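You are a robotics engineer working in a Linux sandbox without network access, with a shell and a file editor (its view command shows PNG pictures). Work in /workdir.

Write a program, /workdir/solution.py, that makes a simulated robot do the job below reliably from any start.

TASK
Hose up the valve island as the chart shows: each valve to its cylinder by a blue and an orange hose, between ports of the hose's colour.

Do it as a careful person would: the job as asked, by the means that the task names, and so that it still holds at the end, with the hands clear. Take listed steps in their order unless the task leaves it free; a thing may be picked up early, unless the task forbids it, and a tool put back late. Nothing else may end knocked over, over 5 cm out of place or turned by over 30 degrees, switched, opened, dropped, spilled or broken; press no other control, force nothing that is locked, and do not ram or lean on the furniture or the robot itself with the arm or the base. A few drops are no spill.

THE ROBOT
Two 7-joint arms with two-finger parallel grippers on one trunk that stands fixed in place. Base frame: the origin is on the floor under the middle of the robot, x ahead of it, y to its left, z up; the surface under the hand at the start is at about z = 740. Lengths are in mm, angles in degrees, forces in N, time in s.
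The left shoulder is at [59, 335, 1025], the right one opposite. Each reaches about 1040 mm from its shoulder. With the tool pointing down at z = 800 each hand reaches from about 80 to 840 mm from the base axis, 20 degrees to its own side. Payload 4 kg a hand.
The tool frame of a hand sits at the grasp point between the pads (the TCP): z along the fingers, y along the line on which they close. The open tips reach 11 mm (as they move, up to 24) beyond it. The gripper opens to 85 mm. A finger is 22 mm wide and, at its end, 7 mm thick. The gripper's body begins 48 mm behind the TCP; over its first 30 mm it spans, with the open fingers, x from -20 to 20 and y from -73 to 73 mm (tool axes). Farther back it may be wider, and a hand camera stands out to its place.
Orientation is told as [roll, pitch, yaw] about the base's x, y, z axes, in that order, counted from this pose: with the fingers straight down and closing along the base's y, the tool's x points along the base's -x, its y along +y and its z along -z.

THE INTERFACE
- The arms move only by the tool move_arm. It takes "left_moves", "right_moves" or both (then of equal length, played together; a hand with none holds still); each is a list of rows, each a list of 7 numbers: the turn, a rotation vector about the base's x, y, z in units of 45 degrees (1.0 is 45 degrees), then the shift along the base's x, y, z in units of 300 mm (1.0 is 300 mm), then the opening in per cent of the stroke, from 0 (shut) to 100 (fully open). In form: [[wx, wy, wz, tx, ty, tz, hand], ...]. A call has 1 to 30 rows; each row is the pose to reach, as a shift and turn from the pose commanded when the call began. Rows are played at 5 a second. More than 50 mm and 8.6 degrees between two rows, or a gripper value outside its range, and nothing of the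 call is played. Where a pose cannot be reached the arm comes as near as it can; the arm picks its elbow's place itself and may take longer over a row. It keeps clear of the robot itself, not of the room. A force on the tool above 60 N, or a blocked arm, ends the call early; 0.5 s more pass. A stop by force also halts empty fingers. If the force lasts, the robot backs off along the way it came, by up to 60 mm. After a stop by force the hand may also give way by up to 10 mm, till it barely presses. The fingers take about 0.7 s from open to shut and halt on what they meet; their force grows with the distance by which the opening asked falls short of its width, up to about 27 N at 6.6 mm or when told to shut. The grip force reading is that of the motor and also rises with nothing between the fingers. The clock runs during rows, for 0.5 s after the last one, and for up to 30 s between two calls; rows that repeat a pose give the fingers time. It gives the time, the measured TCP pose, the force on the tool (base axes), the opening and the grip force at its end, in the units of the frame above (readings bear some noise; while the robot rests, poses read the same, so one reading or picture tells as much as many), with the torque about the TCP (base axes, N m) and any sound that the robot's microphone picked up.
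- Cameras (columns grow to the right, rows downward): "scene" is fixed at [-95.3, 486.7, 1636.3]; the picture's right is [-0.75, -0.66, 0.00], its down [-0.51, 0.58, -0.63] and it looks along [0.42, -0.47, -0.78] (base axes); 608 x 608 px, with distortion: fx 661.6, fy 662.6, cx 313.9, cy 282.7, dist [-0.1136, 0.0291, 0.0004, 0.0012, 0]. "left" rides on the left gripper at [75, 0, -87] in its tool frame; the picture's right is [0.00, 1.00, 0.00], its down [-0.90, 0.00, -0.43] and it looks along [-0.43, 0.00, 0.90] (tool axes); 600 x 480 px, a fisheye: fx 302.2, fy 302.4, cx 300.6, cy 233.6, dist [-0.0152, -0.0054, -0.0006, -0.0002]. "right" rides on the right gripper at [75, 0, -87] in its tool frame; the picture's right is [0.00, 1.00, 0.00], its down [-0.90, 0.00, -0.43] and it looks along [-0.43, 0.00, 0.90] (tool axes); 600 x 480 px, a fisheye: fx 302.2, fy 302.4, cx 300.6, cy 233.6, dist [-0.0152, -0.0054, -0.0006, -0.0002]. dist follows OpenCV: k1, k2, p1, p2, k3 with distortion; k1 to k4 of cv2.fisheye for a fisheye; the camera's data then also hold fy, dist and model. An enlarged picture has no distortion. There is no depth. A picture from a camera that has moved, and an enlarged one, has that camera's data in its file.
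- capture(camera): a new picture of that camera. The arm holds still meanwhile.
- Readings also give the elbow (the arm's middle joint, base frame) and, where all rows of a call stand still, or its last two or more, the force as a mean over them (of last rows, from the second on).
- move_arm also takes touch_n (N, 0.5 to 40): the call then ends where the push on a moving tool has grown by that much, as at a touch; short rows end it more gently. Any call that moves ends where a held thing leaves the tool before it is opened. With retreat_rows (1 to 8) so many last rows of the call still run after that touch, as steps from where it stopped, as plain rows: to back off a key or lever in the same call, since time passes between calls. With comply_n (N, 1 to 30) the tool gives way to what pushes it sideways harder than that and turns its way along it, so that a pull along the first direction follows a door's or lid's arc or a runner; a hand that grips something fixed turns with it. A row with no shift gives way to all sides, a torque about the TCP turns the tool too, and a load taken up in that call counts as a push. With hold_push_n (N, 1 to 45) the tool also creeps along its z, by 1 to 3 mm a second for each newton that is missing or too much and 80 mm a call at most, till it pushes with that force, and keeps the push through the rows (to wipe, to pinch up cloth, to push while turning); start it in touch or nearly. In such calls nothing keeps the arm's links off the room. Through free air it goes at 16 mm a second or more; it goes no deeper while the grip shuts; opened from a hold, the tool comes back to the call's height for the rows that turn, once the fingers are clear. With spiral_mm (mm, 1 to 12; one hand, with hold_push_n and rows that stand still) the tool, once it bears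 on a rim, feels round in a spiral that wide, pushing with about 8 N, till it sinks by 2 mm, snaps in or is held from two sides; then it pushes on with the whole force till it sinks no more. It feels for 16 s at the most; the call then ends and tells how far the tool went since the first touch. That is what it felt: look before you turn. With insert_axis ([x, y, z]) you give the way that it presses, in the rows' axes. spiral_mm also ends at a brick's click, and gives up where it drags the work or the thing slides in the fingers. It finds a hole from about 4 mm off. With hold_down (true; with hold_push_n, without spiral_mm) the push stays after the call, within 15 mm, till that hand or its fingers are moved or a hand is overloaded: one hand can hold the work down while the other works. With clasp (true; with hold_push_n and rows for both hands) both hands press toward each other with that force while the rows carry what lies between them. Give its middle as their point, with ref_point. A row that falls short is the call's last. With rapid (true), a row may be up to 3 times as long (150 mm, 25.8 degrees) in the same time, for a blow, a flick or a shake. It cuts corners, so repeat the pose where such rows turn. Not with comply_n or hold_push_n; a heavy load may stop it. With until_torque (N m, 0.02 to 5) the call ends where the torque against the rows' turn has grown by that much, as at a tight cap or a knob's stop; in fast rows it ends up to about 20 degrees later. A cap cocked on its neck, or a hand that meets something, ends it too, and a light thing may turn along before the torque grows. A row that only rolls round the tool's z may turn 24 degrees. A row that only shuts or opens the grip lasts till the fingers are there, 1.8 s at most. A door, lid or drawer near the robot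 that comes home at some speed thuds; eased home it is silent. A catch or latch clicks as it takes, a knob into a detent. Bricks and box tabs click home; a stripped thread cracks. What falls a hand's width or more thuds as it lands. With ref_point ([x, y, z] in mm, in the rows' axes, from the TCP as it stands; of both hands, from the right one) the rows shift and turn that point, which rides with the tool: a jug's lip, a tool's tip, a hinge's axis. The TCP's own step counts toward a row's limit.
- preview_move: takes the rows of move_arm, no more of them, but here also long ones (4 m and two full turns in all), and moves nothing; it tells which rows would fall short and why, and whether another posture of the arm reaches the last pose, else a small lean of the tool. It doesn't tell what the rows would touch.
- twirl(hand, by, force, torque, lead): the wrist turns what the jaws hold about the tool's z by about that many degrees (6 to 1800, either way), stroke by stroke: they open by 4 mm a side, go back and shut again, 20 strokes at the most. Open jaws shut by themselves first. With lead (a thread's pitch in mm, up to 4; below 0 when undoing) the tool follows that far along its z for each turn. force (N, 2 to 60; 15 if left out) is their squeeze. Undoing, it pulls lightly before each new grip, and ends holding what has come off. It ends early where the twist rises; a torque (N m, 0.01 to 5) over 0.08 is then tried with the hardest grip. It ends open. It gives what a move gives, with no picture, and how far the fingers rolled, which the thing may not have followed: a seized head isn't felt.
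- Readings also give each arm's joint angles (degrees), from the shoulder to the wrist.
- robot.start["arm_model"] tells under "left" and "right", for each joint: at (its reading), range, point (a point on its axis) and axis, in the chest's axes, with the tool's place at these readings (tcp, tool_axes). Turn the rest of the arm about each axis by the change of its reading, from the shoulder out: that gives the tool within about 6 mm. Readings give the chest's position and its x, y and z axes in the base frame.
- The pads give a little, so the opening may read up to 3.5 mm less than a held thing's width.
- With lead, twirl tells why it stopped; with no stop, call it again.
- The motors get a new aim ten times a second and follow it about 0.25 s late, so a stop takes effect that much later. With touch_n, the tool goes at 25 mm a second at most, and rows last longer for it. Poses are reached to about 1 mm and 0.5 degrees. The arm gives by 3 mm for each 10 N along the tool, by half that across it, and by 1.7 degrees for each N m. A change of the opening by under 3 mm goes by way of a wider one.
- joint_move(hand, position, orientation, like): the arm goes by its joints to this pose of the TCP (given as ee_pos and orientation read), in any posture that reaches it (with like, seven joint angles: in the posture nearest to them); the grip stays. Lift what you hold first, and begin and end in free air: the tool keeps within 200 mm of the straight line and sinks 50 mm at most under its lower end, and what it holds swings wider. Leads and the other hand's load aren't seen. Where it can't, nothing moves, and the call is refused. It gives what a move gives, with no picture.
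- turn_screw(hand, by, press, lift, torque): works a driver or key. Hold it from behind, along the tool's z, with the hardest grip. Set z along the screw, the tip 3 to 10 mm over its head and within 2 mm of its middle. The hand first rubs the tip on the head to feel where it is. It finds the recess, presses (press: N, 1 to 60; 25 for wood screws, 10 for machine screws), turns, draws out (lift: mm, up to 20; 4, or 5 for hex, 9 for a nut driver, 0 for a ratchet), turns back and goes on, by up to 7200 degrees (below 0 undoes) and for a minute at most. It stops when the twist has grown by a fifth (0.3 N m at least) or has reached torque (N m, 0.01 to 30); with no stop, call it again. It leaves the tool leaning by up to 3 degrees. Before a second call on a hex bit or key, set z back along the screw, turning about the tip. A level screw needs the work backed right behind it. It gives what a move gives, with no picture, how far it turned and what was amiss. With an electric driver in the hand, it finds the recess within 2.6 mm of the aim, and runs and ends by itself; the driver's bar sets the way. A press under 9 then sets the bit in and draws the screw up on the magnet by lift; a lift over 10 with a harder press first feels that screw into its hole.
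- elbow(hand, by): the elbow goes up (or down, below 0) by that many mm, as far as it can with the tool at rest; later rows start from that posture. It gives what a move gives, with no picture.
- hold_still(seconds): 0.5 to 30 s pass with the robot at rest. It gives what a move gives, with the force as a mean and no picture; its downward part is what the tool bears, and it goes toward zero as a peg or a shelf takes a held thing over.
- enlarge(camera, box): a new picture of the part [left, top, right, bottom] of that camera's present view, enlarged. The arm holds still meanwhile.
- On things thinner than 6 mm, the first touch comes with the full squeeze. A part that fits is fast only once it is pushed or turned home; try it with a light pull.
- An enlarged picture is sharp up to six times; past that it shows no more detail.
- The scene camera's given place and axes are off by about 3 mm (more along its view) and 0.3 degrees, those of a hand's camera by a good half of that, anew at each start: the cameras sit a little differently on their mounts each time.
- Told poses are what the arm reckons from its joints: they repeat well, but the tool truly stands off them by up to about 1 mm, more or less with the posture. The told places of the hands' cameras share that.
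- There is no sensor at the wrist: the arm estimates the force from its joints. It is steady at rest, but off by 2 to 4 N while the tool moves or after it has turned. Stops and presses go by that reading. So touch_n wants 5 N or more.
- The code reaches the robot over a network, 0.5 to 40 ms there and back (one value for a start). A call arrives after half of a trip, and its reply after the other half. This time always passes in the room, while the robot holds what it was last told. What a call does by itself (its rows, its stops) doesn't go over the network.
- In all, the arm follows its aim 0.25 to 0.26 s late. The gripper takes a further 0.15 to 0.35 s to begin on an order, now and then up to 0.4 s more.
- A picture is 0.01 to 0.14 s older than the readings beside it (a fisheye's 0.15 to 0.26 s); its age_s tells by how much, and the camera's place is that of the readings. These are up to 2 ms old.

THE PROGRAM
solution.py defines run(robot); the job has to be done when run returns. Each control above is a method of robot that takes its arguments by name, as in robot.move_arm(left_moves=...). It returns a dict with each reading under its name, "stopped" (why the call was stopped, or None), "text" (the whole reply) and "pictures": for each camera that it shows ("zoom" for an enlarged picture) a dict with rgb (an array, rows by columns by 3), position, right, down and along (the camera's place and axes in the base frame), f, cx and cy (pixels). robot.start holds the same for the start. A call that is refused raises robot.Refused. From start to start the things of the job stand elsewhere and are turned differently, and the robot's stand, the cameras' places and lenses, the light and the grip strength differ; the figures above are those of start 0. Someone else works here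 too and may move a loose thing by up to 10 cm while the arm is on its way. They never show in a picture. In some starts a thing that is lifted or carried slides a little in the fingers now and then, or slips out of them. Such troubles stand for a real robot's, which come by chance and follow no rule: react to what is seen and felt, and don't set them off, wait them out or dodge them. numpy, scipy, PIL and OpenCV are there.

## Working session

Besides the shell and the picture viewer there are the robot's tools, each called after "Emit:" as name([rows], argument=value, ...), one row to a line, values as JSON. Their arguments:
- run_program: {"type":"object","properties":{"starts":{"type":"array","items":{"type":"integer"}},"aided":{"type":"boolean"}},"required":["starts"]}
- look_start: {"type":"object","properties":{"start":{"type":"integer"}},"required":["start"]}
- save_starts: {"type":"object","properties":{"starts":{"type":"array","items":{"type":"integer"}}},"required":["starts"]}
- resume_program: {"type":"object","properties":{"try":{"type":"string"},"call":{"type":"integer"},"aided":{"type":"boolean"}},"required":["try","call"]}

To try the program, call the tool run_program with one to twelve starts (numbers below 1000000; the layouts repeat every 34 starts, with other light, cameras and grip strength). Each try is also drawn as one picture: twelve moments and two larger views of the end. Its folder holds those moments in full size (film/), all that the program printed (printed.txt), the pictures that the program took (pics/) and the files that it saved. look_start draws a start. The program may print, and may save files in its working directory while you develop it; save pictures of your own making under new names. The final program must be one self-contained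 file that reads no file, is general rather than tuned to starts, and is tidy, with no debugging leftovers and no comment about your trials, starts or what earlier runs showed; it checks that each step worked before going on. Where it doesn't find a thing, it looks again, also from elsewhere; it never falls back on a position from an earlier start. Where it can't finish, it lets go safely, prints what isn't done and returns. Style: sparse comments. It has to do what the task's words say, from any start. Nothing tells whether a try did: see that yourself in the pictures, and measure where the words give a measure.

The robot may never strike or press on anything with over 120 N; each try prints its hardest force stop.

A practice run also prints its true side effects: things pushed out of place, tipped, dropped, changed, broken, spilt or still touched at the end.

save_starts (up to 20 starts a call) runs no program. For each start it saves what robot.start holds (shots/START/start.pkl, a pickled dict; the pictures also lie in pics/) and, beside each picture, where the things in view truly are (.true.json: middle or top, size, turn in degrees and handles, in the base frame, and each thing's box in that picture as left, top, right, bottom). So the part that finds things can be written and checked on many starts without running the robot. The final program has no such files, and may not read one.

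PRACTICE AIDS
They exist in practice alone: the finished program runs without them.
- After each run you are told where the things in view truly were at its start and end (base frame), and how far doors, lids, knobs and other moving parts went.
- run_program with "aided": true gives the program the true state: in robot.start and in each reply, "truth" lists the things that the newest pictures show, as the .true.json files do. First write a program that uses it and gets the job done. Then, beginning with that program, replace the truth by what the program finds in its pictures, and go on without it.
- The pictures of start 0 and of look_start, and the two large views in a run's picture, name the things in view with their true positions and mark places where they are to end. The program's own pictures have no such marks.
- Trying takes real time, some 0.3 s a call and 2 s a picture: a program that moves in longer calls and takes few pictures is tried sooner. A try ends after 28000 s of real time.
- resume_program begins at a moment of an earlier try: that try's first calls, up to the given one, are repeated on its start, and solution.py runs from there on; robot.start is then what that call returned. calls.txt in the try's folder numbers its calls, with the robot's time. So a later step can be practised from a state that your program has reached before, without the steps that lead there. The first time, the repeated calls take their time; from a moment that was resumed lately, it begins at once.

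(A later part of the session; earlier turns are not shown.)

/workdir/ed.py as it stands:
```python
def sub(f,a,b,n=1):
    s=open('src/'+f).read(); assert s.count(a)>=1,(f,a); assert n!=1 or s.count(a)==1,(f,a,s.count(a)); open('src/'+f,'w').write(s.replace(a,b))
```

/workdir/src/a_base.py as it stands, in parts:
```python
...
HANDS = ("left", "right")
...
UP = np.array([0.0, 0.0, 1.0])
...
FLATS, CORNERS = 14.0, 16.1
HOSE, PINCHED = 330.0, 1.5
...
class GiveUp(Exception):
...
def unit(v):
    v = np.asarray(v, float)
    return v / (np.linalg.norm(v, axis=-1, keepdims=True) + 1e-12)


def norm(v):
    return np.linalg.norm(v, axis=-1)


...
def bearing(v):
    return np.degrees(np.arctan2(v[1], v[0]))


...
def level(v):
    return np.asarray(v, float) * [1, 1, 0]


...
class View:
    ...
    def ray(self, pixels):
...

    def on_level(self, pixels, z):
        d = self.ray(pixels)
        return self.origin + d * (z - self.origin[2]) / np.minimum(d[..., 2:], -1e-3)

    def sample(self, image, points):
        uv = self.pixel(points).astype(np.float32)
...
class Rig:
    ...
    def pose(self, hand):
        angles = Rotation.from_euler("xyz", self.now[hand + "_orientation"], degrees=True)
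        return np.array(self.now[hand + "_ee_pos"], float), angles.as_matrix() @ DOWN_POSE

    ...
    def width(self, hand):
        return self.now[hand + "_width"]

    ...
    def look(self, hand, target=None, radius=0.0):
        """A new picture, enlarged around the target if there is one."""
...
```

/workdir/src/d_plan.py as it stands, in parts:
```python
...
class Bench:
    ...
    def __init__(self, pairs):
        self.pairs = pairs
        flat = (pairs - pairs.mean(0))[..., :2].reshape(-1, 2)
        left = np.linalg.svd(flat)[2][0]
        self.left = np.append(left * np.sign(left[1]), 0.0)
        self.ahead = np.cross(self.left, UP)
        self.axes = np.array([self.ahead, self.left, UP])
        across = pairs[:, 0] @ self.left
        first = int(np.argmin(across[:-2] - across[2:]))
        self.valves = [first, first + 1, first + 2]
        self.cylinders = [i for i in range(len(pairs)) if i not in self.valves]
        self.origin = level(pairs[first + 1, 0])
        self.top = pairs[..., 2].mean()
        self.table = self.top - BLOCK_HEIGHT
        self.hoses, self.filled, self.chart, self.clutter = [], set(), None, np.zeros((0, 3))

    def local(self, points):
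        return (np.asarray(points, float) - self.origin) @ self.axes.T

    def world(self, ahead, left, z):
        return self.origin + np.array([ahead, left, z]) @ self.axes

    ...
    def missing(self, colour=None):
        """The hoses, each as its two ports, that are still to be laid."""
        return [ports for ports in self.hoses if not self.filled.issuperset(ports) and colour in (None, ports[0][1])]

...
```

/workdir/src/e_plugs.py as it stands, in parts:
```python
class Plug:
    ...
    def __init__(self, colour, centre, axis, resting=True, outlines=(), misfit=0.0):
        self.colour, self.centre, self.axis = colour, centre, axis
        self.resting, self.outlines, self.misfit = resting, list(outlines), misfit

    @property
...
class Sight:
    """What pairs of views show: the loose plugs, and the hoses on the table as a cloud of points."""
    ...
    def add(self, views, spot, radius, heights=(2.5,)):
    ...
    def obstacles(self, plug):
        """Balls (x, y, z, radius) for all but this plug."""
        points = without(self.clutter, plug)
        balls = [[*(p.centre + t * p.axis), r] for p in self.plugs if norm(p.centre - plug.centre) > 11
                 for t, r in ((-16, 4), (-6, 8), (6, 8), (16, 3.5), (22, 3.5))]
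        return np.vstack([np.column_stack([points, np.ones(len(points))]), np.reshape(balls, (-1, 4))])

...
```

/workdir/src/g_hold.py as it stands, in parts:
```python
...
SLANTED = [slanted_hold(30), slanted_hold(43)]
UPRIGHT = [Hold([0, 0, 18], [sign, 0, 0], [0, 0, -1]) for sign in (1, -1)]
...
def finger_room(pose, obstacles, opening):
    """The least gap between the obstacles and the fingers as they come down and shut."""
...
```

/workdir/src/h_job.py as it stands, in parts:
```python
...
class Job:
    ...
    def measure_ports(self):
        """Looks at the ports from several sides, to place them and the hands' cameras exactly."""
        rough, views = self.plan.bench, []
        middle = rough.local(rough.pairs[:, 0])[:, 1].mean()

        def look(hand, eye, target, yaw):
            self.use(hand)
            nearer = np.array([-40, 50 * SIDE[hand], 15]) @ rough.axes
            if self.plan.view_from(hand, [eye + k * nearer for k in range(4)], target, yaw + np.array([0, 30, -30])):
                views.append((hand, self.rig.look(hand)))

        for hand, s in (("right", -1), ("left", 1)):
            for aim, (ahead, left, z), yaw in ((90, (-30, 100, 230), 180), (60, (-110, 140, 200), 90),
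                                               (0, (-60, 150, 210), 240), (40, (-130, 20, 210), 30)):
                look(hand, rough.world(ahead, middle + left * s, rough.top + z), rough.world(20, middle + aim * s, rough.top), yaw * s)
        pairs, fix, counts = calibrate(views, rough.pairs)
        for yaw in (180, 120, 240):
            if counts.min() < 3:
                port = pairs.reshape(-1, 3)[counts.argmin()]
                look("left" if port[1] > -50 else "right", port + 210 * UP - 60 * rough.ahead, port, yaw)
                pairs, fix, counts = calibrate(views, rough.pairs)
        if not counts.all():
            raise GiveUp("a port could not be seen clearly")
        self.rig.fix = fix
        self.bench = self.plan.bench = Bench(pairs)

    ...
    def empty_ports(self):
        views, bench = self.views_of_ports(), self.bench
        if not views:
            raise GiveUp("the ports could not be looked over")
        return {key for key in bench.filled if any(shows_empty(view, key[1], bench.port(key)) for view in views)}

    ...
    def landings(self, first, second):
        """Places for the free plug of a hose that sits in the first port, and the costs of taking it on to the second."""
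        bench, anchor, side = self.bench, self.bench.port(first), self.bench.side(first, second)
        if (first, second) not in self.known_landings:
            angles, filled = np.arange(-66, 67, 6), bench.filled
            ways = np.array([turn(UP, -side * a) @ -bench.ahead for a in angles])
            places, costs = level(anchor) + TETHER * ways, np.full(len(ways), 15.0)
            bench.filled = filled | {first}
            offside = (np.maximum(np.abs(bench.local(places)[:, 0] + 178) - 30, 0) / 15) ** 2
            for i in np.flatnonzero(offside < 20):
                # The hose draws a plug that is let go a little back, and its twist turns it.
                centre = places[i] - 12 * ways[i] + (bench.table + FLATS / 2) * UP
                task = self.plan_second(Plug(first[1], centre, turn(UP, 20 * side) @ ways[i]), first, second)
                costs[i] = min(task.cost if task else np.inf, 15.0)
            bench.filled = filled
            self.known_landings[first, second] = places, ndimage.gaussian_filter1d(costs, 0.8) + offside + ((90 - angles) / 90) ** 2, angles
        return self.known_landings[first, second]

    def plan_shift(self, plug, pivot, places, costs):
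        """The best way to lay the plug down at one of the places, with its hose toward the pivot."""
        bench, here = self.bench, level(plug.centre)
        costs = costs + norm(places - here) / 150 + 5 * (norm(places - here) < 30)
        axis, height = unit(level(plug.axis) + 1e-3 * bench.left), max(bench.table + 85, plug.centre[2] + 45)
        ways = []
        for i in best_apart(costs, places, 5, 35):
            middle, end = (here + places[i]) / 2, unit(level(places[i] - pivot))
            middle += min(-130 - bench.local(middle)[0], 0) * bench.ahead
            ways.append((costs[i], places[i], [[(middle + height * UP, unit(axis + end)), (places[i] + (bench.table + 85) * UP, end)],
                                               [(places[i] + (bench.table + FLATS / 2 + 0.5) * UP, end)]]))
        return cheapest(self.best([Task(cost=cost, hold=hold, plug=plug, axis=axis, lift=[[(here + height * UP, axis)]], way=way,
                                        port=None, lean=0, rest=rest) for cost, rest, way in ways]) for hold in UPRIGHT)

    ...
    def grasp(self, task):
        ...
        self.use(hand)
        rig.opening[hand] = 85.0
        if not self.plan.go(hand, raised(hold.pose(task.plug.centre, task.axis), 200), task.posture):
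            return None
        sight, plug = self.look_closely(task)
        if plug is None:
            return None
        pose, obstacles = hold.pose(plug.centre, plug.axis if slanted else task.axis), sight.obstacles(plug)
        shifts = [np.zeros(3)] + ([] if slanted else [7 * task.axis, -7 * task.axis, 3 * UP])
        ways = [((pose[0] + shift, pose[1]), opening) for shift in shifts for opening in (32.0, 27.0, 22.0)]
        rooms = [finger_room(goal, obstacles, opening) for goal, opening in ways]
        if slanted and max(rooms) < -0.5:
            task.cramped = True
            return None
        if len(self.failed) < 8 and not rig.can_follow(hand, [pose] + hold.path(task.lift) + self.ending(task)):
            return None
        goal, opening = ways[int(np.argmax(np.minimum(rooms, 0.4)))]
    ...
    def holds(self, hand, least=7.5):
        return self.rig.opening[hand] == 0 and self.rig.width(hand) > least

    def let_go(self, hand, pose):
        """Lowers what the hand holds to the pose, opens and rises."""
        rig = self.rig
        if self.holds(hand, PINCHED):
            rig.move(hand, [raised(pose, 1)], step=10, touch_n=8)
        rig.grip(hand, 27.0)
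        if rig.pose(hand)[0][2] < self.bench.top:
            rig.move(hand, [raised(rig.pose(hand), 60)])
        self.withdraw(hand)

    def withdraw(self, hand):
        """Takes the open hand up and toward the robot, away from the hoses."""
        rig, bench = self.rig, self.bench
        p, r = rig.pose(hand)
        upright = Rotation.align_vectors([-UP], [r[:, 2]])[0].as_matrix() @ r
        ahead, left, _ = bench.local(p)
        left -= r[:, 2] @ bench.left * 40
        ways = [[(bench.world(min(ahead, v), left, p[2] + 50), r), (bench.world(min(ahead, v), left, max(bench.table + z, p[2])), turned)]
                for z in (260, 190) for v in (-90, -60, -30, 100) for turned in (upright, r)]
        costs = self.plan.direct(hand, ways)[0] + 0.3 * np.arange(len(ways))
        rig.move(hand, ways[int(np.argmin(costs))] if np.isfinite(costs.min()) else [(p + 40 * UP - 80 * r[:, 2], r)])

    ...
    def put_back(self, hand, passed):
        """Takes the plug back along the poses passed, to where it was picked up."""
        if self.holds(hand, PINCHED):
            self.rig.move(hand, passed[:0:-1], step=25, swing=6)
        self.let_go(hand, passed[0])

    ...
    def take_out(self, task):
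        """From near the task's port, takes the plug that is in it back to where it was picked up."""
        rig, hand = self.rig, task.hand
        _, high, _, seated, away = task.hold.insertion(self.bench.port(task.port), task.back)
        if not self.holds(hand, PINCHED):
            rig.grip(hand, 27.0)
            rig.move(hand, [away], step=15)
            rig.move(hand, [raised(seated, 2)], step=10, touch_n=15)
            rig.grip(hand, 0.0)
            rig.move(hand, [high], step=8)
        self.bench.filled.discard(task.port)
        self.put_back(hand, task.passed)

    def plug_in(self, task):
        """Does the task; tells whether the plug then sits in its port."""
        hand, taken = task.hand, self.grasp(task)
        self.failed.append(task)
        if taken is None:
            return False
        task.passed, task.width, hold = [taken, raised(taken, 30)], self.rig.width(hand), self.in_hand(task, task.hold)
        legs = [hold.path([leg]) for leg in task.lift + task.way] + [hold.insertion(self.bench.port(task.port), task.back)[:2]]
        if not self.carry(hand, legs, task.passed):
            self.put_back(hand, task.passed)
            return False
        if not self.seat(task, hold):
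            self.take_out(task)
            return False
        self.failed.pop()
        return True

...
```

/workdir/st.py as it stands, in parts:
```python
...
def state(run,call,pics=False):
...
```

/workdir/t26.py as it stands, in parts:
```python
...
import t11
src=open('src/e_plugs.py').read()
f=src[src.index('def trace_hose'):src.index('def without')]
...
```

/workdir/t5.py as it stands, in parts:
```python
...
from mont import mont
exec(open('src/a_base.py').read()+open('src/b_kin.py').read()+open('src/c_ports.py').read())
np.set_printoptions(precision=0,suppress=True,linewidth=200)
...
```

```bash
cd /workdir && python3 - <<'E'
from ed import sub
sub('h_job.py','''        self.bench.filled.discard(task.port)
        self.put_back(hand, task.passed)
''','''        if self.holds(hand, PINCHED):
            self.bench.filled.discard(task.port)
        self.put_back(hand, task.passed)
''')
sub('h_job.py','''            self.take_out(task)
            self.failed.append(task)
''','''            self.take_out(task)
            self.failed.append(task)
        self.bench.filled -= self.empty_ports()
''')
E
cat > src/z_rec.py <<'E'

import json as _js, traceback as _tb
class _Rec:
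    def __init__(s, robot):
        s._r = robot; s.Refused = robot.Refused; s.start = robot.start; s.log = [("start", {}, s._pack(robot.start))]; s.t = 0
    def _pack(s, d):
        d = dict(d)
        d['pictures'] = {c: {k: v for k, v in p.items() if k != 'rgb'} for c, p in d.get('pictures', {}).items()}
        if 'time_s' in d: d['text'] = '\n'.join(l for l in d['text'].split('\n') if not l.startswith(('left_', 'right_', 'chest', 'time_s')))
        return d
    def __getattr__(s, name):
        def f(**kw):
            if s.t > CAP and not _state[2]: _state[2] = 1; raise GiveUp('dev cap')
            try: r = getattr(s._r, name)(**kw)
            except s.Refused as e:
                s.log.append((name, kw, str(e))); dbg('   REFUSED', name, str(e)[:200]); raise
            s.log.append((name, {k: (len(v) if k.endswith('moves') else v) for k, v in kw.items()}, s._pack(r))); s.t = r.get('time_s', s.t); _state[0] = len(s.log) - 1; _state[1] = s.t
            F = max([norm(r[h + '_wrist_force']) for h in HANDS if h + '_wrist_force' in r] + [0])
            if F > 30: dbg('   FORCE', F)
            if 'spiral_mm' in kw: dbg('felt', r.get('heard'))
            if r.get('heard') and 'snap' not in str(r['heard']): dbg('   HEARD', r['heard'])
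            return r
        return f
_state = [0, 0, 0]; CAP = 3000
def dbg(*a):
    np.set_printoptions(precision=1, suppress=True, linewidth=220)
    print('[%d %.0fs]' % tuple(_state[:2]), *[round(float(x), 2) if isinstance(x, (float, np.floating)) else x for x in a], file=open('dbg.txt', 'a'))
_run = run
def run(robot):
    r = _Rec(robot)
    try: _run(r)
    finally: _js.dump(r.log, open('log.json', 'w'), default=lambda o: o.tolist())
def _hook(cls, name, before=None, after=None):
    old = getattr(cls, name)
    def new(*a, **k):
        if before: before(*a)
        try: out = old(*a, **k)
        except Exception:
            if name == 'work': dbg(_tb.format_exc())
            raise
        if after: after(out, *a)
        return out
    setattr(cls, name, new)
_cal = calibrate
def calibrate(*a):
    out = _cal(*a); dbg('calibration', out[2]); return out
_hook(Job, 'work')
_hook(Job, 'measure_ports', None, lambda o, j: dbg('bench', j.bench.origin, j.bench.table))
_hook(Job, 'read_chart', None, lambda o, j: dbg('hoses', j.bench.hoses))
_hook(Job, 'plug_in', lambda j, t: dbg('LEAD' if len(t.lift) > 1 else 'TRAIL', t.hand, t.port, j.bench.local(t.plug.centre), 'rest', j.bench.local(t.rest), 'back', bearing(t.back), t.cost, SLANTED.index(t.hold)),
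      lambda o, j, t: dbg('   obs done' if o else '   obs FAILED'))
_hook(Job, 'shift', lambda j, t: dbg('SHIFT', t.hand, j.bench.local(t.plug.centre), j.bench.local(t.rest), t.cost), lambda o, j, t: o or dbg('   shift FAILED'))
_hook(Job, 'undo', lambda j, t: dbg('START OVER'))
_hook(Job, 'grasp', None, lambda o, j, t: dbg('grasp', j.rig.width(t.hand)) if o else dbg('NO GRASP', 'cramped' if t.cramped else ''))
_hook(Job, 'look_closely', None, lambda o, j, t: dbg('close', o[1].centre - t.plug.centre, o[1].resting) if o[1] else dbg('NOT THERE'))
_hook(Job, 'in_hand', None, lambda o, j, t, h: dbg('in hand', t.hold.axes @ (o.centre - t.hold.centre), j.rig.width(t.hand)))
_hook(Job, 'carry', None, lambda o, j, h, *a: o or dbg('CARRY STOP', j.rig.width(h), j.bench.local(j.rig.pose(h)[0])))
_hook(Job, 'seat', None, lambda o, j, t, h: dbg('seat', o, np.array(j.misses[t.hand][-1:])))
_hook(Job, 'press_home', lambda *a: dbg('thumb'))
_hook(Job, 'take_out', lambda *a: dbg('take out'))
_hook(Job, 'let_go', lambda j, h, p: dbg('let go', j.rig.width(h)))
_hook(Job, 'survey', None, lambda o, j, c: dbg('survey', [(p.colour[0], *j.bench.local(p.centre).round().astype(int).tolist()) for p in o.plugs]))
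_hook(Job, 'find_free_end', None, lambda o, j, f, e, a: dbg('free end', j.bench.local(o[0].centre), o[0].axis, 'off', norm(level(o[0].centre - e))) if o else dbg('NO FREE END'))
_hook(Job, 'empty_ports', None, lambda o, j: dbg('empty', o, 'still missing', j.bench.missing()))
_hook(Rig, 'play', None, lambda o, r, h, *a: o == 'fell short' and dbg('   FELL SHORT', h, r.pose(h)[0] - a[1][0]))
E
sh build.sh; cat src/[a-y]_*.py > tmp/final.py; python3 - <<'E'
import ast,sys
src=open('/workdir/tmp/final.py').read()
t=ast.parse(src)
# unused names
import collections,re
defs=[n.name for n in ast.walk(t) if isinstance(n,(ast.FunctionDef,ast.ClassDef))]
for d in set(defs):
    if len(re.findall(r'\b'+d+r'\b',src))<2: print('unused def',d)
for n in t.body:
    if isinstance(n,ast.Assign):
        for x in ast.walk(n.targets[0]):
            if isinstance(x,ast.Name) and len(re.findall(r'\b'+x.id+r'\b',src))<2: print('unused const',x.id)
for f in ast.walk(t):
    if isinstance(f,ast.FunctionDef):
        st={x.id for x in ast.walk(f) if isinstance(x,ast.Name) and isinstance(x.ctx,ast.Store)}|{a.arg for a in f.args.args}
        ld={x.id for x in ast.walk(f) if isinstance(x,ast.Name) and isinstance(x.ctx,ast.Load)}
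        if st-ld-{'_','self'}: print(f.name,st-ld-{'_','self'})
attrs=collections.Counter((x.attr,type(x.ctx).__name__) for x in ast.walk(t) if isinstance(x,ast.Attribute))
print([a for (a,c) in attrs if c=='Store' and (a,'Load') not in attrs])
print(sorted((len(l),i+1) for i,l in enumerate(src.split('\n')) if len(l)>130))
E
grep -n "#" tmp/final.py
```

```text
1886 solution.py
unused def on_level
carry {'passed'}
['cylinders']
[(134, 1436), (135, 1275), (138, 1504), (140, 1424)]
26:# Sizes of the parts, in mm.
851:    # The last number lets two views disagree across the plane of their lines of sight.
1154:# Slanted fingers leave the plug's tip and hose free; upright ones only serve to move a plug on the table.
1387:            # Turned this way round, the plug twists the hose by as much as the second plug will untwist it.
1419:                # The hose draws a plug that is let go a little back, and its twist turns it.
1546:        # The camera looks along the plug's back, so that it tells little about a shift in that direction.
1564:        # A hand tends to find the ports as far to one side as it has found them so far.
1569:            # A plug that rolls from its corners onto its flats also moves toward the palm.
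1779:            # Lifting the first plug out again draws the other one free, wherever it lies.
```

```bash
cd /workdir && python3 - <<'E'
from ed import sub
sub('a_base.py','''    def on_level(self, pixels, z):
        d = self.ray(pixels)
        return self.origin + d * (z - self.origin[2]) / np.minimum(d[..., 2:], -1e-3)

''','')
sub('d_plan.py','''        self.cylinders = [i for i in range(len(pairs)) if i not in self.valves]
''','')
sub('e_plugs.py','''        self.resting, self.outlines, self.misfit = resting, list(outlines), misfit
''','''        self.resting, self.outlines, self.misfit, self.range = resting, list(outlines), misfit, 0.0
''')
sub('h_job.py','''                look(hand, rough.world(ahead, middle + left * s, rough.top + z), rough.world(20, middle + aim * s, rough.top), yaw * s)
''','''                target = rough.world(20, middle + aim * s, rough.top)
                look(hand, rough.world(ahead, middle + left * s, rough.top + z), target, yaw * s)
''')
sub('h_job.py','''            self.known_landings[first, second] = places, ndimage.gaussian_filter1d(costs, 0.8) + offside + ((90 - angles) / 90) ** 2, angles
''','''            costs = ndimage.gaussian_filter1d(costs, 0.8) + offside + ((90 - angles) / 90) ** 2
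            self.known_landings[first, second] = places, costs, angles
''')
sub('h_job.py','''            ways.append((costs[i], places[i], [[(middle + height * UP, unit(axis + end)), (places[i] + (bench.table + 85) * UP, end)],
                                               [(places[i] + (bench.table + FLATS / 2 + 0.5) * UP, end)]]))
''','''            over, down = ((places[i] + (bench.table + z) * UP, end) for z in (85, FLATS / 2 + 0.5))
            ways.append((costs[i], places[i], [[(middle + height * UP, unit(axis + end)), over], [down]]))
''')
sub('h_job.py','''        ways = [[(bench.world(min(ahead, v), left, p[2] + 50), r), (bench.world(min(ahead, v), left, max(bench.table + z, p[2])), turned)]
                for z in''','''        ways = [[(bench.world(min(ahead, v), left, p[2] + 50), r),
                 (bench.world(min(ahead, v), left, max(bench.table + z, p[2])), turned)]
                for z in''')
E
sh build.sh; cat > t50.py <<'E'
from st import *
import time
run='021_start60'
job,L,V=state(run,452); b=job.bench
class C:
    def covers(s,p): return False
b.chart=C()
for calls,c in(((329,331),(-113.9,7.7)),((450,452),(-129.8,-198.6)),((477,479),(-127.8,-200.6)),((506,508),(-136.4,-200.5))):
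    cen=b.world(*c,747.4); s=Sight(b).add([V[i] for i in calls],cen,62,(2.5,))
    plug=min(s.plugs,key=lambda p:norm(p.centre-cen)); axis=unit(level(plug.axis))
    pose=UPRIGHT[0].pose(plug.centre,axis); ob=s.obstacles(plug)
    print(np.array([finger_room((pose[0]+sh,pose[1]),ob,o) for sh in (0*UP,7*axis,-7*axis,3*UP) for o in (32,27,22)]))
job,L,V=state('021_start66',597); b=job.bench; b.chart=C(); print(b.filled)
s=Sight(b).add([V[595],V[597]],b.world(-110,30,740),190); print([(p.colour,b.local(p.centre)) for p in s.plugs])
E
python3 t50.py
```

```text
1884 solution.py
[-0.93 -0.93  0.08 -0.85  1.06  3.5  -6.72 -6.72 -5.94  0.28  0.28  0.28]
[-2.41 -2.41 -2.41 -2.41 -1.4  -0.18 -2.41 -2.41 -2.41  0.59  0.59  0.59]
[-2.41 -2.41 -2.41 -2.41 -2.41 -2.41 -2.41 -2.41 -2.41  0.59  0.59  0.59]
[-2.41 -1.31 -0.8   0.88  2.76  2.77 -2.41 -2.41 -2.41  0.59  0.59  0.6 ]
{(4, 'blue'), (5, 'orange'), (0, 'blue'), (1, 'orange'), (2, 'blue'), (5, 'blue'), (3, 'blue'), (1, 'blue'), (4, 'orange'), (0, 'orange'), (2, 'orange')}
[('orange', array([-137.19,  -23.87,  747.29]))]
```

```bash
cd /workdir && python3 - <<'E'
from ed import sub
sub('h_job.py','[7 * task.axis, -7 * task.axis, 3 * UP]','[7 * task.axis, -7 * task.axis, 12 * task.axis, 3 * UP]')
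E
sed -i 's/-7\*axis,3\*UP/-7*axis,12*axis,3*UP/' t50.py; python3 t50.py | head -4; sh build.sh; rm -rf src_v7; cp -r src src_v7
```

```text
[-0.93 -0.93  0.08 -0.85  1.06  3.5  -6.72 -6.72 -5.94  2.38  4.21  6.07  0.28  0.28  0.28]
[-2.41 -2.41 -2.41 -2.41 -1.4  -0.18 -2.41 -2.41 -2.41 -0.03  1.64  2.05  0.59  0.59  0.59]
[-2.41 -2.41 -2.41 -2.41 -2.41 -2.41 -2.41 -2.41 -2.41 -2.41 -2.15 -0.94  0.59  0.59  0.59]
[-2.41 -1.31 -0.8   0.88  2.76  2.77 -2.41 -2.41 -2.41  2.77  2.77  2.77  0.59  0.59  0.6 ]
1884 solution.py
```

Emit:
run_program(starts=[136,137,140,142,147,148,149,150,152,153,156,162])

```text
start 136: the program ran to its end; ended at 1083 s after 499 calls; force stops 0; side effects: none; picture: runs/022_start136/film.png
truly, at the start (base frame, mm): blue air hose middle [251.0, 132.0, 743.0]; blue hose plug middle [258.0, -53.0, 747.0], turned 4.0 degrees; blue hose plug middle [232.0, 316.0, 747.0], turned 4.0 degrees; blue air hose middle [325.0, 200.0, 743.0]; blue hose plug middle [322.0, 19.0, 747.0], turned 14.0 degrees; blue hose plug middle [324.0, 383.0, 747.0], turned 6.0 degrees; blue air hose middle [330.0, 168.0, 744.0]; blue hose plug middle [369.0, -9.0, 747.0], turned 2.0 degrees; blue hose plug middle [276.0, 341.0, 747.0], turned 2.0 degrees; orange air hose middle [313.0, -437.0, 743.0]; orange hose plug middle [271.0, -257.0, 747.0], turned 11.0 degrees; orange hose plug middle [344.0, -619.0, 747.0], turned 11.0 degrees; orange air hose middle [361.0, -270.0, 744.0]; orange hose plug middle [307.0, -94.0, 747.0], turned 8.0 degrees; orange hose plug middle [415.0, -446.0, 747.0], turned 17.0 degrees; orange air hose middle [355.0, -346.0, 743.0]
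truly, at the end (base frame, mm): blue air hose middle [533.0, -35.0, 871.0]; blue hose plug middle [510.0, -138.0, 797.0], turned -91.0 degrees; blue hose plug middle [510.0, 85.0, 797.0], turned 64.0 degrees; blue air hose middle [542.0, -164.0, 875.0]; blue hose plug middle [510.0, -240.0, 798.0], turned -115.0 degrees; blue hose plug middle [510.0, -62.0, 797.0], turned 64.0 degrees; blue air hose middle [530.0, -227.0, 867.0]; blue hose plug middle [510.0, -335.0, 797.0], turned -116.0 degrees; blue hose plug middle [510.0, -100.0, 797.0], turned 64.0 degrees; orange air hose middle [500.0, -168.0, 874.0]; orange hose plug middle [470.0, -240.0, 798.0], turned 40.0 degrees; orange hose plug middle [470.0, -62.0, 797.0], turned -140.0 degrees; orange air hose middle [491.0, -20.0, 873.0]; orange hose plug middle [470.0, 85.0, 798.0], turned 139.0 degrees; orange hose plug middle [470.0, -138.0, 797.0], turned -90.0 degrees; orange air hose middle [506.0, -217.0, 863.0]

start 137: the program ran to its end; ended at 1090 s after 529 calls; force stops 0; side effects: none; picture: runs/022_start137/film.png
truly, at the start (base frame, mm): blue air hose middle [415.0, 192.0, 743.0]; blue hose plug middle [398.0, 8.0, 747.0], turned -3.0 degrees; blue hose plug middle [420.0, 377.0, 747.0], turned -3.0 degrees; blue air hose middle [519.0, 254.0, 743.0]; blue hose plug middle [477.0, 76.0, 747.0], turned -7.0 degrees; blue hose plug middle [541.0, 436.0, 747.0], turned -1.0 degrees; blue air hose middle [544.0, 179.0, 744.0]; blue hose plug middle [538.0, 1.0, 747.0], turned -16.0 degrees; blue hose plug middle [493.0, 353.0, 747.0], turned 14.0 degrees; orange air hose middle [395.0, -265.0, 743.0]; orange hose plug middle [382.0, -81.0, 747.0], turned 2.0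 degrees; orange hose plug middle [395.0, -450.0, 747.0], turned 2.0 degrees; orange air hose middle [456.0, -244.0, 743.0]; orange hose plug middle [445.0, -60.0, 747.0], turned 1.0 degrees; orange hose plug middle [455.0, -429.0, 747.0], turned 1.0 degrees; orange air hose middle [531.0, -335.0, 743.0]
truly, at the end (base frame, mm): blue air hose middle [689.0, -160.0, 864.0]; blue hose plug middle [660.0, -50.0, 797.0], turned -91.0 degrees; blue hose plug middle [660.0, -285.0, 797.0], turned 141.0 degrees; blue air hose middle [680.0, 28.0, 875.0]; blue hose plug middle [660.0, -88.0, 797.0], turned -64.0 degrees; blue hose plug middle [661.0, 135.0, 797.0], turned 91.0 degrees; blue air hose middle [693.0, -94.0, 876.0]; blue hose plug middle [660.0, -190.0, 797.0], turned -89.0 degrees; blue hose plug middle [660.0, -12.0, 797.0], turned 90.0 degrees; orange air hose middle [647.0, -113.0, 878.0]; orange hose plug middle [620.0, -12.0, 797.0], turned 64.0 degrees; orange hose plug middle [620.0, -190.0, 797.0], turned -115.0 degrees; orange air hose middle [641.0, -163.0, 870.0]; orange hose plug middle [620.0, -50.0, 797.0], turned 29.0 degrees; orange hose plug middle [620.0, -285.0, 797.0], turned -39.0 degrees; orange air hose middle [640.0, 17.0, 873.0]

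start 140: the program ran to its end; ended at 1083 s after 496 calls; force stops 0; side effects: none; picture: runs/022_start140/film.png
truly, at the start (base frame, mm): blue air hose middle [426.0, 87.0, 744.0]; blue hose plug middle [472.0, -90.0, 747.0], turned 17.0 degrees; blue hose plug middle [429.0, 265.0, 747.0], turned -21.0 degrees; blue air hose middle [462.0, 58.0, 743.0]; blue hose plug middle [420.0, -120.0, 747.0], turned -5.0 degrees; blue hose plug middle [489.0, 240.0, 747.0], turned -6.0 degrees; blue air hose middle [539.0, 42.0, 743.0]; blue hose plug middle [512.0, -140.0, 747.0], turned -7.0 degrees; blue hose plug middle [555.0, 226.0, 747.0], turned -7.0 degrees; orange air hose middle [531.0, -459.0, 743.0]; orange hose plug middle [541.0, -275.0, 747.0], turned -5.0 degrees; orange hose plug middle [510.0, -643.0, 747.0], turned -5.0 degrees; orange air hose middle [560.0, -306.0, 743.0]; orange hose plug middle [564.0, -122.0, 747.0], turned -3.0 degrees; orange hose plug middle [544.0, -490.0, 747.0], turned -3.0 degrees; orange air hose middle [588.0, -373.0, 743.0]
truly, at the end (base frame, mm): blue air hose middle [735.0, -189.0, 881.0]; blue hose plug middle [711.0, -112.0, 798.0], turned -89.0 degrees; blue hose plug middle [710.0, -290.0, 797.0], turned 116.0 degrees; blue air hose middle [725.0, -73.0, 877.0]; blue hose plug middle [710.0, 35.0, 797.0], turned -116.0 degrees; blue hose plug middle [710.0, -188.0, 797.0], turned 116.0 degrees; blue air hose middle [734.0, -264.0, 871.0]; blue hose plug middle [710.0, -150.0, 797.0], turned -116.0 degrees; blue hose plug middle [710.0, -384.0, 797.0], turned 140.0 degrees; orange air hose middle [705.0, -189.0, 874.0]; orange hose plug middle [670.0, -112.0, 797.0], turned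 91.0 degrees; orange hose plug middle [670.0, -290.0, 797.0], turned -65.0 degrees; orange air hose middle [701.0, -263.0, 865.0]; orange hose plug middle [670.0, -385.0, 797.0], turned 139.0 degrees; orange hose plug middle [671.0, -150.0, 797.0], turned -102.0 degrees; orange air hose middle [693.0, -70.0, 874.0]

start 142: the program ran to its end; ended at 1293 s after 597 calls; force stops 0; side effects: none; picture: runs/022_start142/film.png
truly, at the start (base frame, mm): blue air hose middle [359.0, 235.0, 743.0]; blue hose plug middle [354.0, 51.0, 747.0], turned 0.0 degrees; blue hose plug middle [353.0, 420.0, 747.0], turned 0.0 degrees; blue air hose middle [413.0, 153.0, 743.0]; blue hose plug middle [411.0, -31.0, 747.0], turned 1.0 degrees; blue hose plug middle [405.0, 338.0, 747.0], turned 1.0 degrees; blue air hose middle [481.0, 173.0, 743.0]; blue hose plug middle [462.0, -10.0, 747.0], turned -4.0 degrees; blue hose plug middle [489.0, 358.0, 747.0], turned -4.0 degrees; orange air hose middle [406.0, -354.0, 743.0]; orange hose plug middle [371.0, -174.0, 747.0], turned 0.0 degrees; orange hose plug middle [454.0, -533.0, 747.0], turned 18.0 degrees; orange air hose middle [326.0, -205.0, 743.0]; orange hose plug middle [310.0, -21.0, 747.0], turned 3.0 degrees; orange hose plug middle [330.0, -389.0, 747.0], turned 3.0 degrees; orange air hose middle [511.0, -257.0, 743.0]
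truly, at the end (base frame, mm): blue air hose middle [632.0, 28.0, 874.0]; blue hose plug middle [610.0, -88.0, 797.0], turned -64.0 degrees; blue hose plug middle [610.0, 135.0, 797.0], turned 89.0 degrees; blue air hose middle [653.0, -165.0, 849.0]; blue hose plug middle [610.0, -285.0, 797.0], turned -100.0 degrees; blue hose plug middle [610.0, -50.0, 797.0], turned 94.0 degrees; blue air hose middle [648.0, -93.0, 871.0]; blue hose plug middle [610.0, -190.0, 797.0], turned -89.0 degrees; blue hose plug middle [610.0, -12.0, 798.0], turned 91.0 degrees; orange air hose middle [605.0, -119.0, 866.0]; orange hose plug middle [570.0, -190.0, 797.0], turned 29.0 degrees; orange hose plug middle [570.0, -12.0, 797.0], turned -62.0 degrees; orange air hose middle [606.0, -168.0, 856.0]; orange hose plug middle [570.0, -50.0, 797.0], turned 92.0 degrees; orange hose plug middle [570.0, -285.0, 797.0], turned -116.0 degrees; orange air hose middle [590.0, 33.0, 874.0]

start 147: the program ran to its end; ended at 1220 s after 575 calls; force stops 0; side effects: none; picture: runs/022_start147/film.png
truly, at the start (base frame, mm): blue air hose middle [477.0, 104.0, 743.0]; blue hose plug middle [475.0, -81.0, 747.0], turned 4.0 degrees; blue hose plug middle [496.0, 288.0, 747.0], turned -14.0 degrees; blue air hose middle [514.0, 26.0, 743.0]; blue hose plug middle [522.0, -155.0, 747.0], turned -10.0 degrees; blue hose plug middle [483.0, 207.0, 750.0], turned 5.0 degrees; blue air hose middle [518.0, 26.0, 744.0]; blue hose plug middle [482.0, -155.0, 747.0], turned -7.0 degrees; blue hose plug middle [548.0, 209.0, 747.0], turned -11.0 degrees; orange air hose middle [546.0, -510.0, 743.0]; orange hose plug middle [481.0, -337.0, 747.0], turned 19.0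 degrees; orange hose plug middle [599.0, -687.0, 747.0], turned 19.0 degrees; orange air hose middle [457.0, -394.0, 743.0]; orange hose plug middle [420.0, -213.0, 747.0], turned 9.0 degrees; orange hose plug middle [481.0, -577.0, 747.0], turned 10.0 degrees; orange air hose middle [584.0, -345.0, 743.0]
truly, at the end (base frame, mm): blue air hose middle [734.0, -314.0, 871.0]; blue hose plug middle [710.0, -200.0, 797.0], turned -116.0 degrees; blue hose plug middle [710.0, -434.0, 797.0], turned 140.0 degrees; blue air hose middle [734.0, -238.0, 881.0]; blue hose plug middle [711.0, -162.0, 797.0], turned -90.0 degrees; blue hose plug middle [710.0, -340.0, 797.0], turned 118.0 degrees; blue air hose middle [726.0, -123.0, 878.0]; blue hose plug middle [711.0, -15.0, 797.0], turned -105.0 degrees; blue hose plug middle [710.0, -238.0, 798.0], turned 115.0 degrees; orange air hose middle [703.0, -315.0, 863.0]; orange hose plug middle [670.0, -200.0, 797.0], turned 59.0 degrees; orange hose plug middle [670.0, -434.0, 797.0], turned -40.0 degrees; orange air hose middle [703.0, -239.0, 875.0]; orange hose plug middle [671.0, -162.0, 797.0], turned 65.0 degrees; orange hose plug middle [670.0, -340.0, 797.0], turned -39.0 degrees; orange air hose middle [693.0, -119.0, 873.0]

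start 148: the program ran to its end; ended at 1068 s after 504 calls; force stops 0; side effects: none; picture: runs/022_start148/film.png
truly, at the start (base frame, mm): blue air hose middle [387.0, 224.0, 744.0]; blue hose plug middle [368.0, 41.0, 747.0], turned -8.0 degrees; blue hose plug middle [383.0, 408.0, 747.0], turned -1.0 degrees; blue air hose middle [382.0, 136.0, 743.0]; blue hose plug middle [378.0, -48.0, 747.0], turned 1.0 degrees; blue hose plug middle [374.0, 320.0, 747.0], turned -2.0 degrees; blue air hose middle [517.0, 182.0, 743.0]; blue hose plug middle [493.0, -1.0, 747.0], turned -6.0 degrees; blue hose plug middle [529.0, 366.0, 747.0], turned -6.0 degrees; orange air hose middle [346.0, -393.0, 743.0]; orange hose plug middle [328.0, -209.0, 747.0], turned 4.0 degrees; orange hose plug middle [353.0, -577.0, 747.0], turned 4.0 degrees; orange air hose middle [417.0, -373.0, 744.0]; orange hose plug middle [422.0, -188.0, 747.0], turned -4.0 degrees; orange hose plug middle [401.0, -557.0, 747.0], turned -3.0 degrees; orange air hose middle [418.0, -280.0, 743.0]
truly, at the end (base frame, mm): blue air hose middle [633.0, -32.0, 873.0]; blue hose plug middle [610.0, -138.0, 797.0], turned -86.0 degrees; blue hose plug middle [610.0, 85.0, 797.0], turned 65.0 degrees; blue air hose middle [640.0, -142.0, 877.0]; blue hose plug middle [610.0, -240.0, 797.0], turned -89.0 degrees; blue hose plug middle [610.0, -62.0, 797.0], turned 152.0 degrees; blue air hose middle [639.0, -214.0, 866.0]; blue hose plug middle [610.0, -100.0, 797.0], turned -115.0 degrees; blue hose plug middle [610.0, -334.0, 798.0], turned 141.0 degrees; orange air hose middle [598.0, -32.0, 871.0]; orange hose plug middle [570.0, 85.0, 797.0], turned 37.0 degrees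; orange hose plug middle [571.0, -138.0, 798.0], turned -90.0 degrees; orange air hose middle [606.0, -139.0, 872.0]; orange hose plug middle [570.0, -62.0, 797.0], turned 93.0 degrees; orange hose plug middle [570.0, -240.0, 797.0], turned -40.0 degrees; orange air hose middle [601.0, -214.0, 864.0]

start 149: the program ran to its end; ended at 1092 s after 510 calls; force stops 0; side effects: none; picture: runs/022_start149/film.png
truly, at the start (base frame, mm): blue air hose middle [325.0, 198.0, 743.0]; blue hose plug middle [328.0, 13.0, 747.0], turned 3.0 degrees; blue hose plug middle [311.0, 382.0, 747.0], turned 3.0 degrees; blue air hose middle [482.0, 250.0, 743.0]; blue hose plug middle [438.0, 71.0, 747.0], turned -12.0 degrees; blue hose plug middle [515.0, 432.0, 747.0], turned -12.0 degrees; blue air hose middle [384.0, 159.0, 743.0]; blue hose plug middle [366.0, -25.0, 747.0], turned -4.0 degrees; blue hose plug middle [390.0, 343.0, 747.0], turned -4.0 degrees; orange air hose middle [357.0, -311.0, 743.0]; orange hose plug middle [364.0, -127.0, 747.0], turned -4.0 degrees; orange hose plug middle [339.0, -495.0, 747.0], turned -4.0 degrees; orange air hose middle [449.0, -356.0, 743.0]; orange hose plug middle [413.0, -175.0, 747.0], turned 6.0 degrees; orange hose plug middle [472.0, -539.0, 747.0], turned 5.0 degrees; orange air hose middle [471.0, -331.0, 744.0]
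truly, at the end (base frame, mm): blue air hose middle [634.0, -153.0, 863.0]; blue hose plug middle [610.0, -50.0, 797.0], turned -90.0 degrees; blue hose plug middle [610.0, -285.0, 798.0], turned 140.0 degrees; blue air hose middle [630.0, 29.0, 875.0]; blue hose plug middle [610.0, -88.0, 798.0], turned -65.0 degrees; blue hose plug middle [610.0, 135.0, 797.0], turned 91.0 degrees; blue air hose middle [650.0, -110.0, 863.0]; blue hose plug middle [610.0, -190.0, 797.0], turned -90.0 degrees; blue hose plug middle [610.0, -12.0, 797.0], turned 95.0 degrees; orange air hose middle [598.0, 19.0, 871.0]; orange hose plug middle [570.0, 135.0, 798.0], turned 64.0 degrees; orange hose plug middle [570.0, -88.0, 797.0], turned -90.0 degrees; orange air hose middle [602.0, -162.0, 861.0]; orange hose plug middle [570.0, -50.0, 798.0], turned 58.0 degrees; orange hose plug middle [570.0, -285.0, 797.0], turned -40.0 degrees; orange air hose middle [611.0, -93.0, 869.0]

start 150: the program ran to its end; ended at 1273 s after 607 calls; force stops 0; side effects: none; picture: runs/022_start150/film.png
truly, at the start (base frame, mm): blue air hose middle [316.0, 179.0, 743.0]; blue hose plug middle [318.0, -6.0, 747.0], turned 2.0 degrees; blue hose plug middle [303.0, 363.0, 747.0], turned 2.0 degrees; blue air hose middle [350.0, 195.0, 743.0]; blue hose plug middle [353.0, 10.0, 747.0], turned 3.0 degrees; blue hose plug middle [337.0, 379.0, 747.0], turned 2.0 degrees; blue air hose middle [450.0, 247.0, 743.0]; blue hose plug middle [426.0, 64.0, 747.0], turned -6.0 degrees; blue hose plug middle [464.0, 431.0, 747.0], turned -6.0 degrees; orange air hose middle [310.0, -330.0, 744.0]; orange hose plug middle [350.0, -151.0, 747.0], turned -23.0 degrees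; orange hose plug middle [282.0, -513.0, 747.0], turned -6.0 degrees; orange air hose middle [318.0, -253.0, 743.0]; orange hose plug middle [314.0, -69.0, 747.0], turned -1.0 degrees; orange hose plug middle [310.0, -438.0, 747.0], turned -1.0 degrees; orange air hose middle [375.0, -276.0, 743.0]
truly, at the end (base frame, mm): blue air hose middle [588.0, 18.0, 870.0]; blue hose plug middle [560.0, -88.0, 797.0], turned -89.0 degrees; blue hose plug middle [560.0, 135.0, 797.0], turned 66.0 degrees; blue air hose middle [590.0, -110.0, 878.0]; blue hose plug middle [560.0, -190.0, 797.0], turned -89.0 degrees; blue hose plug middle [560.0, -12.0, 797.0], turned 65.0 degrees; blue air hose middle [596.0, -169.0, 855.0]; blue hose plug middle [560.0, -285.0, 797.0], turned -114.0 degrees; blue hose plug middle [560.0, -50.0, 797.0], turned 90.0 degrees; orange air hose middle [544.0, 15.0, 873.0]; orange hose plug middle [520.0, 135.0, 797.0], turned 33.0 degrees; orange hose plug middle [521.0, -88.0, 797.0], turned -90.0 degrees; orange air hose middle [549.0, -112.0, 878.0]; orange hose plug middle [520.0, -12.0, 797.0], turned 65.0 degrees; orange hose plug middle [520.0, -190.0, 797.0], turned -91.0 degrees; orange air hose middle [547.0, -169.0, 866.0]

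start 152: the program ran to its end; ended at 1117 s after 512 calls; force stops 0; side effects: none; picture: runs/022_start152/film.png
truly, at the start (base frame, mm): blue air hose middle [286.0, 121.0, 743.0]; blue hose plug middle [291.0, -64.0, 747.0], turned 3.0 degrees; blue hose plug middle [269.0, 304.0, 747.0], turned 3.0 degrees; blue air hose middle [340.0, 95.0, 743.0]; blue hose plug middle [325.0, -89.0, 747.0], turned -3.0 degrees; blue hose plug middle [344.0, 280.0, 747.0], turned -3.0 degrees; blue air hose middle [442.0, 119.0, 743.0]; blue hose plug middle [419.0, -64.0, 747.0], turned -5.0 degrees; blue hose plug middle [454.0, 303.0, 747.0], turned -5.0 degrees; orange air hose middle [400.0, -471.0, 743.0]; orange hose plug middle [393.0, -287.0, 747.0], turned 0.0 degrees; orange hose plug middle [395.0, -656.0, 747.0], turned 0.0 degrees; orange air hose middle [332.0, -328.0, 743.0]; orange hose plug middle [281.0, -150.0, 747.0], turned 14.0 degrees; orange hose plug middle [371.0, -508.0, 747.0], turned 14.0 degrees; orange air hose middle [419.0, -382.0, 743.0]
truly, at the end (base frame, mm): blue air hose middle [584.0, -83.0, 872.0]; blue hose plug middle [560.0, -188.0, 797.0], turned -89.0 degrees; blue hose plug middle [560.0, 35.0, 797.0], turned 66.0 degrees; blue air hose middle [585.0, -262.0, 869.0]; blue hose plug middle [560.0, -149.0, 798.0], turned -116.0 degrees; blue hose plug middle [560.0, -385.0, 798.0], turned 141.0 degrees; blue air hose middle [591.0, -193.0, 878.0]; blue hose plug middle [560.0, -290.0, 797.0], turned -88.0 degrees; blue hose plug middle [560.0, -111.0, 797.0], turned 65.0 degrees; orange air hose middle [553.0, -264.0, 862.0]; orange hose plug middle [520.0, -150.0, 797.0], turned 64.0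 degrees; orange hose plug middle [520.0, -385.0, 797.0], turned -38.0 degrees; orange air hose middle [547.0, -72.0, 872.0]; orange hose plug middle [520.0, 35.0, 797.0], turned 65.0 degrees; orange hose plug middle [520.0, -188.0, 797.0], turned -65.0 degrees; orange air hose middle [556.0, -189.0, 873.0]

start 153: the program ran to its end; ended at 1218 s after 600 calls; force stops 0; side effects: none; picture: runs/022_start153/film.png
truly, at the start (base frame, mm): blue air hose middle [297.0, 238.0, 743.0]; blue hose plug middle [313.0, 54.0, 747.0], turned 7.0 degrees; blue hose plug middle [269.0, 421.0, 747.0], turned 7.0 degrees; blue air hose middle [377.0, 251.0, 744.0]; blue hose plug middle [371.0, 69.0, 747.0], turned 14.0 degrees; blue hose plug middle [398.0, 434.0, 747.0], turned -4.0 degrees; blue air hose middle [398.0, 226.0, 743.0]; blue hose plug middle [425.0, 45.0, 747.0], turned 5.0 degrees; blue hose plug middle [361.0, 404.0, 747.0], turned -2.0 degrees; orange air hose middle [400.0, -193.0, 743.0]; orange hose plug middle [344.0, -17.0, 747.0], turned 15.0 degrees; orange hose plug middle [445.0, -372.0, 747.0], turned 14.0 degrees; orange air hose middle [320.0, -305.0, 743.0]; orange hose plug middle [322.0, -120.0, 747.0], turned -3.0 degrees; orange hose plug middle [306.0, -489.0, 747.0], turned -3.0 degrees; orange air hose middle [399.0, -311.0, 744.0]
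truly, at the end (base frame, mm): blue air hose middle [587.0, 14.0, 868.0]; blue hose plug middle [561.0, -88.0, 797.0], turned -117.0 degrees; blue hose plug middle [560.0, 135.0, 797.0], turned 63.0 degrees; blue air hose middle [600.0, -170.0, 855.0]; blue hose plug middle [560.0, -285.0, 797.0], turned -69.0 degrees; blue hose plug middle [560.0, -50.0, 797.0], turned 63.0 degrees; blue air hose middle [591.0, -115.0, 875.0]; blue hose plug middle [560.0, -190.0, 797.0], turned -79.0 degrees; blue hose plug middle [560.0, -12.0, 797.0], turned 64.0 degrees; orange air hose middle [554.0, -170.0, 861.0]; orange hose plug middle [520.0, -50.0, 797.0], turned 64.0 degrees; orange hose plug middle [520.0, -285.0, 797.0], turned -112.0 degrees; orange air hose middle [541.0, 31.0, 873.0]; orange hose plug middle [520.0, 135.0, 797.0], turned 114.0 degrees; orange hose plug middle [520.0, -88.0, 797.0], turned -62.0 degrees; orange air hose middle [548.0, -111.0, 878.0]

start 156: the program ran to its end; ended at 1084 s after 501 calls; force stops 0; side effects: none; picture: runs/022_start156/film.png
truly, at the start (base frame, mm): blue air hose middle [346.0, 298.0, 744.0]; blue hose plug middle [381.0, 117.0, 747.0], turned 21.0 degrees; blue hose plug middle [324.0, 482.0, 747.0], turned 3.0 degrees; blue air hose middle [362.0, 202.0, 743.0]; blue hose plug middle [315.0, 23.0, 747.0], turned -13.0 degrees; blue hose plug middle [398.0, 383.0, 747.0], turned -13.0 degrees; blue air hose middle [405.0, 167.0, 743.0]; blue hose plug middle [360.0, -13.0, 747.0], turned -13.0 degrees; blue hose plug middle [443.0, 348.0, 747.0], turned -13.0 degrees; orange air hose middle [258.0, -245.0, 743.0]; orange hose plug middle [259.0, -60.0, 747.0], turned -2.0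 degrees; orange hose plug middle [245.0, -429.0, 747.0], turned -2.0 degrees; orange air hose middle [316.0, -331.0, 743.0]; orange hose plug middle [326.0, -146.0, 747.0], turned -5.0 degrees; orange hose plug middle [296.0, -514.0, 747.0], turned -5.0 degrees; orange air hose middle [375.0, -314.0, 743.0]
truly, at the end (base frame, mm): blue air hose middle [529.0, 32.0, 873.0]; blue hose plug middle [510.0, -88.0, 797.0], turned -65.0 degrees; blue hose plug middle [510.0, 136.0, 797.0], turned 115.0 degrees; blue air hose middle [547.0, -95.0, 872.0]; blue hose plug middle [510.0, -190.0, 797.0], turned -89.0 degrees; blue hose plug middle [510.0, -12.0, 797.0], turned 66.0 degrees; blue air hose middle [542.0, -165.0, 863.0]; blue hose plug middle [510.0, -50.0, 797.0], turned -115.0 degrees; blue hose plug middle [510.0, -285.0, 798.0], turned 141.0 degrees; orange air hose middle [511.0, -171.0, 854.0]; orange hose plug middle [470.0, -50.0, 798.0], turned 40.0 degrees; orange hose plug middle [470.0, -284.0, 797.0], turned -114.0 degrees; orange air hose middle [489.0, 33.0, 872.0]; orange hose plug middle [470.0, 135.0, 797.0], turned 140.0 degrees; orange hose plug middle [470.0, -88.0, 797.0], turned -64.0 degrees; orange air hose middle [498.0, -115.0, 877.0]

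start 162: the program ran to its end; ended at 1209 s after 557 calls; force stops 0; side effects: none; picture: runs/022_start162/film.png
truly, at the start (base frame, mm): blue air hose middle [290.0, 151.0, 744.0]; blue hose plug middle [249.0, -29.0, 747.0], turned -11.0 degrees; blue hose plug middle [318.0, 333.0, 747.0], turned -10.0 degrees; blue air hose middle [290.0, 91.0, 743.0]; blue hose plug middle [280.0, -90.0, 747.0], turned -5.0 degrees; blue hose plug middle [279.0, 273.0, 747.0], turned -7.0 degrees; blue air hose middle [370.0, 57.0, 743.0]; blue hose plug middle [337.0, -125.0, 747.0], turned -9.0 degrees; blue hose plug middle [392.0, 240.0, 747.0], turned -9.0 degrees; orange air hose middle [245.0, -337.0, 743.0]; orange hose plug middle [238.0, -153.0, 747.0], turned 1.0 degrees; orange hose plug middle [241.0, -522.0, 747.0], turned 1.0 degrees; orange air hose middle [371.0, -306.0, 743.0]; orange hose plug middle [381.0, -122.0, 747.0], turned -6.0 degrees; orange hose plug middle [372.0, -490.0, 747.0], turned 10.0 degrees; orange air hose middle [345.0, -424.0, 743.0]
truly, at the end (base frame, mm): blue air hose middle [530.0, -266.0, 872.0]; blue hose plug middle [510.0, -150.0, 797.0], turned -115.0 degrees; blue hose plug middle [510.0, -385.0, 797.0], turned 141.0 degrees; blue air hose middle [534.0, -81.0, 872.0]; blue hose plug middle [510.0, -188.0, 797.0], turned -86.0 degrees; blue hose plug middle [510.0, 35.0, 797.0], turned 64.0 degrees; blue air hose middle [535.0, -216.0, 879.0]; blue hose plug middle [510.0, -290.0, 797.0], turned -113.0 degrees; blue hose plug middle [510.0, -112.0, 797.0], turned 64.0 degrees; orange air hose middle [505.0, -194.0, 875.0]; orange hose plug middle [470.0, -112.0, 798.0], turned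 41.0 degrees; orange hose plug middle [470.0, -290.0, 797.0], turned -85.0 degrees; orange air hose middle [502.0, -263.0, 866.0]; orange hose plug middle [470.0, -150.0, 798.0], turned 39.0 degrees; orange hose plug middle [470.0, -385.0, 798.0], turned -38.0 degrees; orange air hose middle [492.0, -83.0, 873.0]
```

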